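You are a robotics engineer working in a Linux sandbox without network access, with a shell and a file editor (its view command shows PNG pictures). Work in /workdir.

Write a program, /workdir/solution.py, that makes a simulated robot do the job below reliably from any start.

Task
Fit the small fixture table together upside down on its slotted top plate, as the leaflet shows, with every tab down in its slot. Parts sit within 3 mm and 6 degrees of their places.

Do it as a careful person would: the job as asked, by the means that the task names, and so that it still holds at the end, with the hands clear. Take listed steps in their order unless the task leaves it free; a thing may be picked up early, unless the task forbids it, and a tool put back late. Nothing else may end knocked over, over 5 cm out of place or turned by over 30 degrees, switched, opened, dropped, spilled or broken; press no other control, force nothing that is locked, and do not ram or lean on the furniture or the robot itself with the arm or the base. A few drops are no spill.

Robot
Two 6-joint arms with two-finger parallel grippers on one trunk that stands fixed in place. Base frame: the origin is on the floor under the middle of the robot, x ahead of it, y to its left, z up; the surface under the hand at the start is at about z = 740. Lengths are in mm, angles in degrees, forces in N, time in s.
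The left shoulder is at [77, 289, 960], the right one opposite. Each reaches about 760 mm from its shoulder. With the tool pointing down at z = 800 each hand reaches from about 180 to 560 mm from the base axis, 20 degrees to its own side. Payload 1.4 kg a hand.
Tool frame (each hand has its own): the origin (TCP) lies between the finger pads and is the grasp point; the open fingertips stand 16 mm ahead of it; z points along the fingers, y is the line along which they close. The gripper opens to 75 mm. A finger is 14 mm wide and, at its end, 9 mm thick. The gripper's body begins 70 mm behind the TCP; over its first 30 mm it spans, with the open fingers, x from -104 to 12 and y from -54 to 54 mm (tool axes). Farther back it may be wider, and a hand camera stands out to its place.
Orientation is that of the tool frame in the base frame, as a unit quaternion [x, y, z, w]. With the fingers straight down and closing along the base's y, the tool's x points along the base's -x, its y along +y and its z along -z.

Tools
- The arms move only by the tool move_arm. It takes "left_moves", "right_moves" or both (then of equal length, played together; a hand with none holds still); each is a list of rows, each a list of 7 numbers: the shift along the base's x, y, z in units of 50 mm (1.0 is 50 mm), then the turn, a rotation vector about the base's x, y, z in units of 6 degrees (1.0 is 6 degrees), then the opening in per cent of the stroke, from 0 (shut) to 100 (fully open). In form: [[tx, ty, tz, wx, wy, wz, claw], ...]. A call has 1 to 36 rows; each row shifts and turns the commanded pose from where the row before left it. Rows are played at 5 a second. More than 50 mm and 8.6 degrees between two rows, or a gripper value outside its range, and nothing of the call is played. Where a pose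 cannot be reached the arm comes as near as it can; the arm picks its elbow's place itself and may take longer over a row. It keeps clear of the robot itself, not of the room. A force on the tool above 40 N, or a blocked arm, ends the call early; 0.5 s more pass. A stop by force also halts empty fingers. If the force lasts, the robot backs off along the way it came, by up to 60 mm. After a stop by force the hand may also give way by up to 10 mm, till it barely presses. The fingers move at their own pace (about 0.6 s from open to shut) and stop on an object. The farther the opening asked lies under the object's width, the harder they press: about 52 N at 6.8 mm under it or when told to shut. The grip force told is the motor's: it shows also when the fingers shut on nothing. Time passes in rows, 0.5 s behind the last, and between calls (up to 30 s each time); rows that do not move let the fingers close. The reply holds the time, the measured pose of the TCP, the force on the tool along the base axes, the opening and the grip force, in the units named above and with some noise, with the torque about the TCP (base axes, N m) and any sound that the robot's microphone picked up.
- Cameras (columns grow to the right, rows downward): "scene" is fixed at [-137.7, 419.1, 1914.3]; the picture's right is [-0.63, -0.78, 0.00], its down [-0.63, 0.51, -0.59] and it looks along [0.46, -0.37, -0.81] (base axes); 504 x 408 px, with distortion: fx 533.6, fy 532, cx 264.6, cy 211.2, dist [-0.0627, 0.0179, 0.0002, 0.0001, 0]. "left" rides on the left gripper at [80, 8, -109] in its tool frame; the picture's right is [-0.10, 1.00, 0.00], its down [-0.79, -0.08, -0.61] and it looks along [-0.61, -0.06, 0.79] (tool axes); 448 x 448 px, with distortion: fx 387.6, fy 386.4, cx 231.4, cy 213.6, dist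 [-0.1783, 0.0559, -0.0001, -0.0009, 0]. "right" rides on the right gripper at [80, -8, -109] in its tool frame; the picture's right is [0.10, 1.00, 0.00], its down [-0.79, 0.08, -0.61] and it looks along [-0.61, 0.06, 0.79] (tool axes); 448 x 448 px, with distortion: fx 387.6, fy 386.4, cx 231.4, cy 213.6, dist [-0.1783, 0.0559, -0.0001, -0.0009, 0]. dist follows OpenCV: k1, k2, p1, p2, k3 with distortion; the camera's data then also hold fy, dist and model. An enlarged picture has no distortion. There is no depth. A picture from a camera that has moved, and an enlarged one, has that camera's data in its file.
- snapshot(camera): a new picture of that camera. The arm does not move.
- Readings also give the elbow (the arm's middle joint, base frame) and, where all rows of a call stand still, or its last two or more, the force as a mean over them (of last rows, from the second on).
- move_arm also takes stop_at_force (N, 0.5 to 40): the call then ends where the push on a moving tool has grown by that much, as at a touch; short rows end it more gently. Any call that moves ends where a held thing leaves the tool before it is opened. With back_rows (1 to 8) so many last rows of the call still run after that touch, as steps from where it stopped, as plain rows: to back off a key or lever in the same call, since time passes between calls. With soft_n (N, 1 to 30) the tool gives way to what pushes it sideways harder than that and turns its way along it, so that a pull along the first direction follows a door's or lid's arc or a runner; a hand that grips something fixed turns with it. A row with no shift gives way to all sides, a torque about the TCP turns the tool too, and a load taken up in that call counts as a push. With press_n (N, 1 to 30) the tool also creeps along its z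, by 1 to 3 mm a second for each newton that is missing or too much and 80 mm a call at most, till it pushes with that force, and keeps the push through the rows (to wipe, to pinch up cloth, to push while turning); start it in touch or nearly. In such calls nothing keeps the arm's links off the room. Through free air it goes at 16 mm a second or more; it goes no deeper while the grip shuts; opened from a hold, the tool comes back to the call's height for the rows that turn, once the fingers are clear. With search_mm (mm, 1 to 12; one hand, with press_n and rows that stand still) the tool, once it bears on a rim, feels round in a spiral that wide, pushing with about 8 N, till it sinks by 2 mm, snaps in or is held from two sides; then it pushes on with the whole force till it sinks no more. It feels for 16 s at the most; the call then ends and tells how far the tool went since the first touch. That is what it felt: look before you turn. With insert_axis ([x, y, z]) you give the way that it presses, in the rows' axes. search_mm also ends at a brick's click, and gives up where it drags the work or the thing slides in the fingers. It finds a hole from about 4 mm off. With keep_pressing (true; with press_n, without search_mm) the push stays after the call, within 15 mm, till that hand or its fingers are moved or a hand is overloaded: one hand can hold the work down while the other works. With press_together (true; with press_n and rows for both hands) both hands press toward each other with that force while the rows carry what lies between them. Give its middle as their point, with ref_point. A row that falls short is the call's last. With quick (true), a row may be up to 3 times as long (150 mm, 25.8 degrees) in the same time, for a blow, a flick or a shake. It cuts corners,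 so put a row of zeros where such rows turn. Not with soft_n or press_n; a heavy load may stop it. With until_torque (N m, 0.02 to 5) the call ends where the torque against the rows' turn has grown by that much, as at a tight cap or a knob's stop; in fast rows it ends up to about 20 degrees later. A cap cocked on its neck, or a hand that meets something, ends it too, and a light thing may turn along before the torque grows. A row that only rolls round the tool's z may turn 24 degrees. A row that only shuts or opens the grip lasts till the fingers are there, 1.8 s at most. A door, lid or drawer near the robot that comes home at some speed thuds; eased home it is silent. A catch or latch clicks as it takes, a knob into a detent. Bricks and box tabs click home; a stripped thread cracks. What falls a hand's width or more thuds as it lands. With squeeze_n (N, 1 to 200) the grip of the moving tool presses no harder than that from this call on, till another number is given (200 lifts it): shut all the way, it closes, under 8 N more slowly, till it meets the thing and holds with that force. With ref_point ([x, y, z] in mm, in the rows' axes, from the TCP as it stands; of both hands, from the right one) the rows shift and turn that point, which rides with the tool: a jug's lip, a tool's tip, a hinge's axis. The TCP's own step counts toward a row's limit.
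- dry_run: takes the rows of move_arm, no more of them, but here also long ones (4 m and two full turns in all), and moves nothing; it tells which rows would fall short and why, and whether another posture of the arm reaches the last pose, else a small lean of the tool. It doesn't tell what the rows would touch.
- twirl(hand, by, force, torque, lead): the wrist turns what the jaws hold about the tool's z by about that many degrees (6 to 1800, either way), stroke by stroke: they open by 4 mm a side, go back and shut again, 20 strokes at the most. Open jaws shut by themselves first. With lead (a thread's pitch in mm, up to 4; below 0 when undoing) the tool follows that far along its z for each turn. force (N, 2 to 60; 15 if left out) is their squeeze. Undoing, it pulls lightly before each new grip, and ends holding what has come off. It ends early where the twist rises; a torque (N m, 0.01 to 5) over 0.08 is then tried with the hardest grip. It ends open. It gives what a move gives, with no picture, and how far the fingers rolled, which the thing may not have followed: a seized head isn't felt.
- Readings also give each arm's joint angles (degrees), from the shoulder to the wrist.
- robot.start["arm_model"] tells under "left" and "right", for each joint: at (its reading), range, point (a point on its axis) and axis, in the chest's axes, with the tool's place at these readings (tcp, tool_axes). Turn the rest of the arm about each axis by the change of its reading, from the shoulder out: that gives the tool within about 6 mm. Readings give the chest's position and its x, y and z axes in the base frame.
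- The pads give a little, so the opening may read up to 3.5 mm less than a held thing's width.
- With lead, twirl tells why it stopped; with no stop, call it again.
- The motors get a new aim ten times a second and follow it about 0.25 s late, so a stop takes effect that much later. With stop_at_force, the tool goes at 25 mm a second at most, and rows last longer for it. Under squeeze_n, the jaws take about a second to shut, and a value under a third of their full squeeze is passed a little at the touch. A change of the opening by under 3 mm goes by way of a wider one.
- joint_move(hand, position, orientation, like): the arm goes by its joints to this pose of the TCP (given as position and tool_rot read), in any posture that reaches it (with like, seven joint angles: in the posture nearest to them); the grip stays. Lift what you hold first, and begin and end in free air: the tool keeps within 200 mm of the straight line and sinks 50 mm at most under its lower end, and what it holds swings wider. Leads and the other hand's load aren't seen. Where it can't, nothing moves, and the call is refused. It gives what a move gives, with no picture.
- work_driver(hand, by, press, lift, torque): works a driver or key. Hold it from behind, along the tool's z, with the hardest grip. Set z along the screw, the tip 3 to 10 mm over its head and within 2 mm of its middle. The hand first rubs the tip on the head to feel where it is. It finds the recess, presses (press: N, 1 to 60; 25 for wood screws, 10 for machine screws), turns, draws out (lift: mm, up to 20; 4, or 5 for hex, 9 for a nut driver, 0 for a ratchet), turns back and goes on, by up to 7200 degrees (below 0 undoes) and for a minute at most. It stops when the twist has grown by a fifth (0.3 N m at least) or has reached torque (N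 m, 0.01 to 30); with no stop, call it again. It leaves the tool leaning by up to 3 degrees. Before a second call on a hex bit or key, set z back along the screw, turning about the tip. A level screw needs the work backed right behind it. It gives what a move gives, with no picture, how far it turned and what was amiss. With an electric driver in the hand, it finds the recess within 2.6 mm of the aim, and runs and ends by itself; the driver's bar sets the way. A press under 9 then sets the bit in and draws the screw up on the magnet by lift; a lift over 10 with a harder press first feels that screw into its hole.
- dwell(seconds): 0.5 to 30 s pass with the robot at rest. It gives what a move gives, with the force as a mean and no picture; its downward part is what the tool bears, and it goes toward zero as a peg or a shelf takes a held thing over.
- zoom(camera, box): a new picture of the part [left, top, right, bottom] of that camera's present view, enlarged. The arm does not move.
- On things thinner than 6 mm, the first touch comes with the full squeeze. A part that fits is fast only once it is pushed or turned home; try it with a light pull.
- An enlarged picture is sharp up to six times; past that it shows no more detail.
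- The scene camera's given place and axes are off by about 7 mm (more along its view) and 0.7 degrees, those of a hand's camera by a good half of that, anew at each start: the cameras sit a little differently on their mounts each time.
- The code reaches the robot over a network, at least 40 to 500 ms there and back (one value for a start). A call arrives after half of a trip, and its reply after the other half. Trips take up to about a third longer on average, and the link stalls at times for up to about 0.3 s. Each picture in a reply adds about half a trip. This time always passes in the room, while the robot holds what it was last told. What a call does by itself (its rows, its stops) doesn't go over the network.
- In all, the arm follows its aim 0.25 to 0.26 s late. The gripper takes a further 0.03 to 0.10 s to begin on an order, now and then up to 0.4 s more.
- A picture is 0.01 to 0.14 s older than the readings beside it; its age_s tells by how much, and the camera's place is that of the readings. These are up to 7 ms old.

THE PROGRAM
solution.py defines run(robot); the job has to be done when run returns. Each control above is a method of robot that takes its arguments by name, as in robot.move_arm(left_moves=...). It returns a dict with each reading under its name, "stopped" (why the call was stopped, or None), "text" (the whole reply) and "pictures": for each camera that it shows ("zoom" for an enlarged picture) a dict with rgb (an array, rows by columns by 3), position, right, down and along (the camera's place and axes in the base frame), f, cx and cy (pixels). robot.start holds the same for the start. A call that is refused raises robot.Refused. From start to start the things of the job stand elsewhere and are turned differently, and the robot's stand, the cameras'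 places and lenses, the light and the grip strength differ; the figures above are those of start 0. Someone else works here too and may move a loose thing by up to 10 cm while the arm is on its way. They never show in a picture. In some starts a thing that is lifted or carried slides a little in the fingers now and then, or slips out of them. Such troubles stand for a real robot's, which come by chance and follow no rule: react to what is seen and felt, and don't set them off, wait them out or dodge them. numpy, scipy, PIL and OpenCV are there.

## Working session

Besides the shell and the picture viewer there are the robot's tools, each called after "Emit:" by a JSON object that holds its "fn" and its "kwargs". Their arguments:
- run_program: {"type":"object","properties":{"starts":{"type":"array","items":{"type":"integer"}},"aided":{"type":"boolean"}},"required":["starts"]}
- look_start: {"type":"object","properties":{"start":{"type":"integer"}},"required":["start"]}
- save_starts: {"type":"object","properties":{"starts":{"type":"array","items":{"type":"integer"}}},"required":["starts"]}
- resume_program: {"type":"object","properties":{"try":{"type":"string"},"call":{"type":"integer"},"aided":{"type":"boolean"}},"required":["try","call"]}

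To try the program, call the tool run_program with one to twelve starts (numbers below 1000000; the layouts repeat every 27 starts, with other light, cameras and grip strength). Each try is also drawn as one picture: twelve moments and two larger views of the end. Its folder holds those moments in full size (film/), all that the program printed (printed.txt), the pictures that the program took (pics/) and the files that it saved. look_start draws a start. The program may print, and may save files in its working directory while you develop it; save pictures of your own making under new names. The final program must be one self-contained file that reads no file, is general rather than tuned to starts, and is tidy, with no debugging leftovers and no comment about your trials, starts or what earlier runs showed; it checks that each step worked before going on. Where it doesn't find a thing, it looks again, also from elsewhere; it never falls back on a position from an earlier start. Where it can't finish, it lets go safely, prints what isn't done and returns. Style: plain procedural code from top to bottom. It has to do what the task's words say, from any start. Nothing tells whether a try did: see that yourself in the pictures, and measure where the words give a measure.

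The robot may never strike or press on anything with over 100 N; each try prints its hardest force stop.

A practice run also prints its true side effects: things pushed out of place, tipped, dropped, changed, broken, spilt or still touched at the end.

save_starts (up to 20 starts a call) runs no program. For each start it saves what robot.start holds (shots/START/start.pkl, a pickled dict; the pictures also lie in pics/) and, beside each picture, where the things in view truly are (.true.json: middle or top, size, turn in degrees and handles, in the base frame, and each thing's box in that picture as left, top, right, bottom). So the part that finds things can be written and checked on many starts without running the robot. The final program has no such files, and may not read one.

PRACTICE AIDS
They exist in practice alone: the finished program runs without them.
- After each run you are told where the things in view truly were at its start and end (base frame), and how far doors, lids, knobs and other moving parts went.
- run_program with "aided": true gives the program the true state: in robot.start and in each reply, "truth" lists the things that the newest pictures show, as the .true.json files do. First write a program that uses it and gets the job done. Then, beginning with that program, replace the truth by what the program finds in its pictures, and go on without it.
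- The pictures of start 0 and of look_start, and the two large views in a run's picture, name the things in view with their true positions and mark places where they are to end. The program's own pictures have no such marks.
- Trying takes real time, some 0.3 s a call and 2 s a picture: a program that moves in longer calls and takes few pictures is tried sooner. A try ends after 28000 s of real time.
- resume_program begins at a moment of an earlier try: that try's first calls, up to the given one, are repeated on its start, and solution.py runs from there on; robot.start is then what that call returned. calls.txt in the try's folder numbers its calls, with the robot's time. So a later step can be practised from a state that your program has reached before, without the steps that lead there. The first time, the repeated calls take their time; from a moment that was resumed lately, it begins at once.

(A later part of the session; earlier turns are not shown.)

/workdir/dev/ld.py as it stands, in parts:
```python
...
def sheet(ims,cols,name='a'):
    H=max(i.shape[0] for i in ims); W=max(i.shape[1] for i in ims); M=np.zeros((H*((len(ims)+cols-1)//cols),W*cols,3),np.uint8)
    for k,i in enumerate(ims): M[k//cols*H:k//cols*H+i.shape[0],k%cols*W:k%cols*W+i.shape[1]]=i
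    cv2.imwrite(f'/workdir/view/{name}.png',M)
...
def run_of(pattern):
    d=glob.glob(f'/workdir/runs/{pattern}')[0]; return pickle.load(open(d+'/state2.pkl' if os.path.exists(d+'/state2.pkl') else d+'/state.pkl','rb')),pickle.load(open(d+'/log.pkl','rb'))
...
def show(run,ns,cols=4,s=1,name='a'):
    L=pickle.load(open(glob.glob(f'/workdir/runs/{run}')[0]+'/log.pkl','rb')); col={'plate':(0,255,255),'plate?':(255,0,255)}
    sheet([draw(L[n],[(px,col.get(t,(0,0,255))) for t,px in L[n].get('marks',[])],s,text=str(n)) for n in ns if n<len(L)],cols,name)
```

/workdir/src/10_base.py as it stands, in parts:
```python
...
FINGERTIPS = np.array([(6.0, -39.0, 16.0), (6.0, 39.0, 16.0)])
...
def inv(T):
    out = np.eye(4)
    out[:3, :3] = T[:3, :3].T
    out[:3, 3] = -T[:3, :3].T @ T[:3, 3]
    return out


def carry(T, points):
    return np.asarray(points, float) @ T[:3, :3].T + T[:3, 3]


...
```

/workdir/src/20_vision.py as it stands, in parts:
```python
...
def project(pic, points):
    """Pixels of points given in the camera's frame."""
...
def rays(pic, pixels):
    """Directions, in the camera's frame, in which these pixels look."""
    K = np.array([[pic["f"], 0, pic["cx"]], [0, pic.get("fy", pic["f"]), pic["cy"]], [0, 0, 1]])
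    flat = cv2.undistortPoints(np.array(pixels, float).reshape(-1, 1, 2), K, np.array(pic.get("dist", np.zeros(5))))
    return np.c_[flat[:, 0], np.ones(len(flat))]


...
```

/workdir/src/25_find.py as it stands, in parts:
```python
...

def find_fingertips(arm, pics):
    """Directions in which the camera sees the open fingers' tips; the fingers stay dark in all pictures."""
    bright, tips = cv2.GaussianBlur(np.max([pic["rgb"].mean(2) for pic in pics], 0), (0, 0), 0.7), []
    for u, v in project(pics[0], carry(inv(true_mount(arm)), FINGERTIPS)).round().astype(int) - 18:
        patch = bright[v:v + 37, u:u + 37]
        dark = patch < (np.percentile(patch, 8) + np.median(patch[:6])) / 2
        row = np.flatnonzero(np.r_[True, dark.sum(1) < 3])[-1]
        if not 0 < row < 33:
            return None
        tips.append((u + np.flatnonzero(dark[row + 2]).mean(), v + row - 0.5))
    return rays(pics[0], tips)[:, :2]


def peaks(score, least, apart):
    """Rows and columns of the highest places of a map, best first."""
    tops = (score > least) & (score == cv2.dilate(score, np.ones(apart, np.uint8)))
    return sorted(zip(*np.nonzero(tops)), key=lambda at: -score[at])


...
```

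View /workdir/view/a.png

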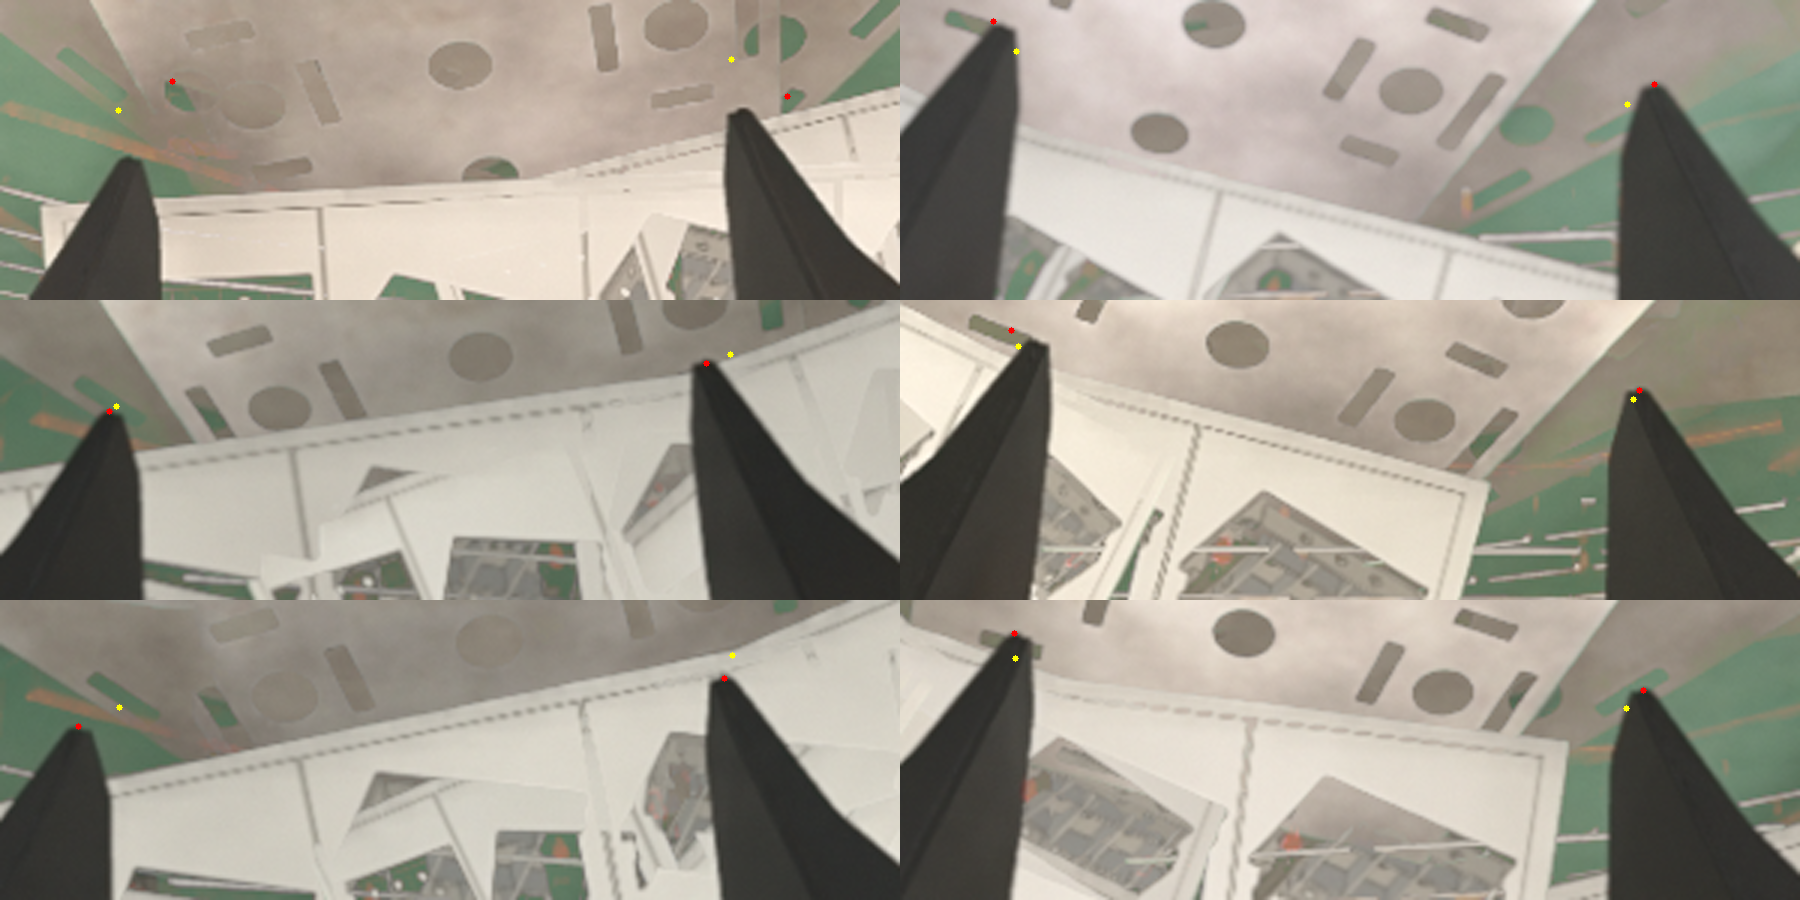

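```bash
cd /workdir && python - <<'E'
import re
s=open('src/25_find.py').read()
a=s.index('def find_fingertips'); b=s.index('def peaks')
s=s[:a]+'''def find_fingertips(arm, pics):
    """Directions in which the camera sees the open fingers' tips; the fingers stay dark in all pictures."""
    bright, tips = cv2.GaussianBlur(np.max([pic["rgb"].max(2) for pic in pics], 0), (0, 0), 0.7), []
    expected = project(pics[0], carry(inv(arm["mount"]), FINGERTIPS))
    for u, v in expected.round().astype(int) - 40:
        patch = bright[v:v + 111, u:u + 81]
        dark = patch < 0.6 * np.percentile(patch, 6) + 0.4 * np.percentile(patch[:12], 10)
        labels = cv2.connectedComponents(cv2.morphologyEx(np.uint8(dark), cv2.MORPH_OPEN, np.ones((3, 3))))[1]
        finger = labels == np.bincount(labels[-1], dark[-1]).argmax()
        row = finger.any(1).argmax()
        if not 0 < row < 85 or finger[row + 2].sum() > 14:
            return None
        tips.append((u + np.flatnonzero(finger[row + 2]).mean(), v + row - 0.5))
    apart = np.diff(tips, axis=0) - np.diff(expected, axis=0)
    return rays(pics[0], tips)[:, :2] if (np.abs(apart) < [14, 6]).all() else None


'''+s[b:]
open('src/25_find.py','w').write(s)
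E
cat > /tmp/v.py <<'E'
exec(open('/workdir/dev/ld.py').read())
ims=[]
for r in sorted(glob.glob('/workdir/runs/02[345]_*')):
    r=r.split('/')[-1]
    try: job,L=run_of(r)
    except Exception as e: print(r,e); continue
    for a in job['arms']:
        pics=[p for p in L[:28] if p['side']==a['side'] and p['opening']>70]
        if not pics: continue
        t=find_fingertips(a,pics)
        b=np.max([p['rgb'] for p in pics],0)
        im=cv2.resize(b[140:220,90:390,::-1],None,fx=2,fy=2,interpolation=cv2.INTER_CUBIC)
        e=project(pics[0],carry(inv(a['mount']),FINGERTIPS))
        if t is not None:
          px=project(pics[0],np.c_[t,[1,1]]*100); print(r,a['side'],(px-e).ravel(),np.diff(px-e,axis=0))
          for u in px: cv2.circle(im,tuple(((u-[90,140]+.5)*2).astype(int).tolist()),2,(0,0,255),-1)
        else: print(r,a['side'],None)
        ims.append(im)
sheet(ims,3)
show('025_start2',[36,37,38,39,40],3,1,'b')
E
python /tmp/v.py
```

```text
023_start0 left [ 0.35 -7.7   0.37 -7.81] [[ 0.02 -0.11]]
023_start0 right None
023_start1 left None
023_start1 right [-8.06  2.99 -7.13  1.81] [[ 0.93 -1.18]]
024_start29 left [  1.47  -8.73   7.62 -10.53] [[ 6.15 -1.8 ]]
024_start29 right [-13.33  -6.58 -16.32  -7.75] [[-2.99 -1.18]]
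024_start32 left [-2.87 12.7  -6.88 12.51] [[-4.01 -0.2 ]]
024_start32 right [ 1.12 -2.49 -6.79 -2.31] [[-7.9   0.18]]
024_start38 left None
024_start38 right [10.93 12.4   4.62 10.24] [[-6.31 -2.16]]
024_start41 left [-2.71 -0.77 -1.19 -1.49] [[ 1.52 -0.72]]
024_start41 right [-13.15  -0.98  -5.55  -0.15] [[7.6  0.83]]
024_start43 left [-2.33  8.57  9.09  7.67] [[11.42 -0.9 ]]
024_start43 right [ 2.19  7.58 -3.88  5.41] [[-6.07 -2.17]]
024_start49 left [ 3.55 -7.81  8.02 -8.65] [[ 4.47 -0.84]]
024_start49 right [-8.68  8.65 -9.58  7.42] [[-0.91 -1.23]]
025_start16 left [-13.88   7.16  -3.29   7.62] [[10.59  0.46]]
025_start16 right [-0.07 -7.47  5.18 -6.21] [[5.25 1.26]]
025_start2 left [-2.36  1.59 -7.62  2.91] [[-5.27  1.32]]
025_start2 right [ 4.97 -1.63  1.96 -3.23] [[-3.01 -1.6 ]]
025_start4 left [ 3.89 15.    3.6  17.13] [[-0.3   2.13]]
025_start4 right None
```

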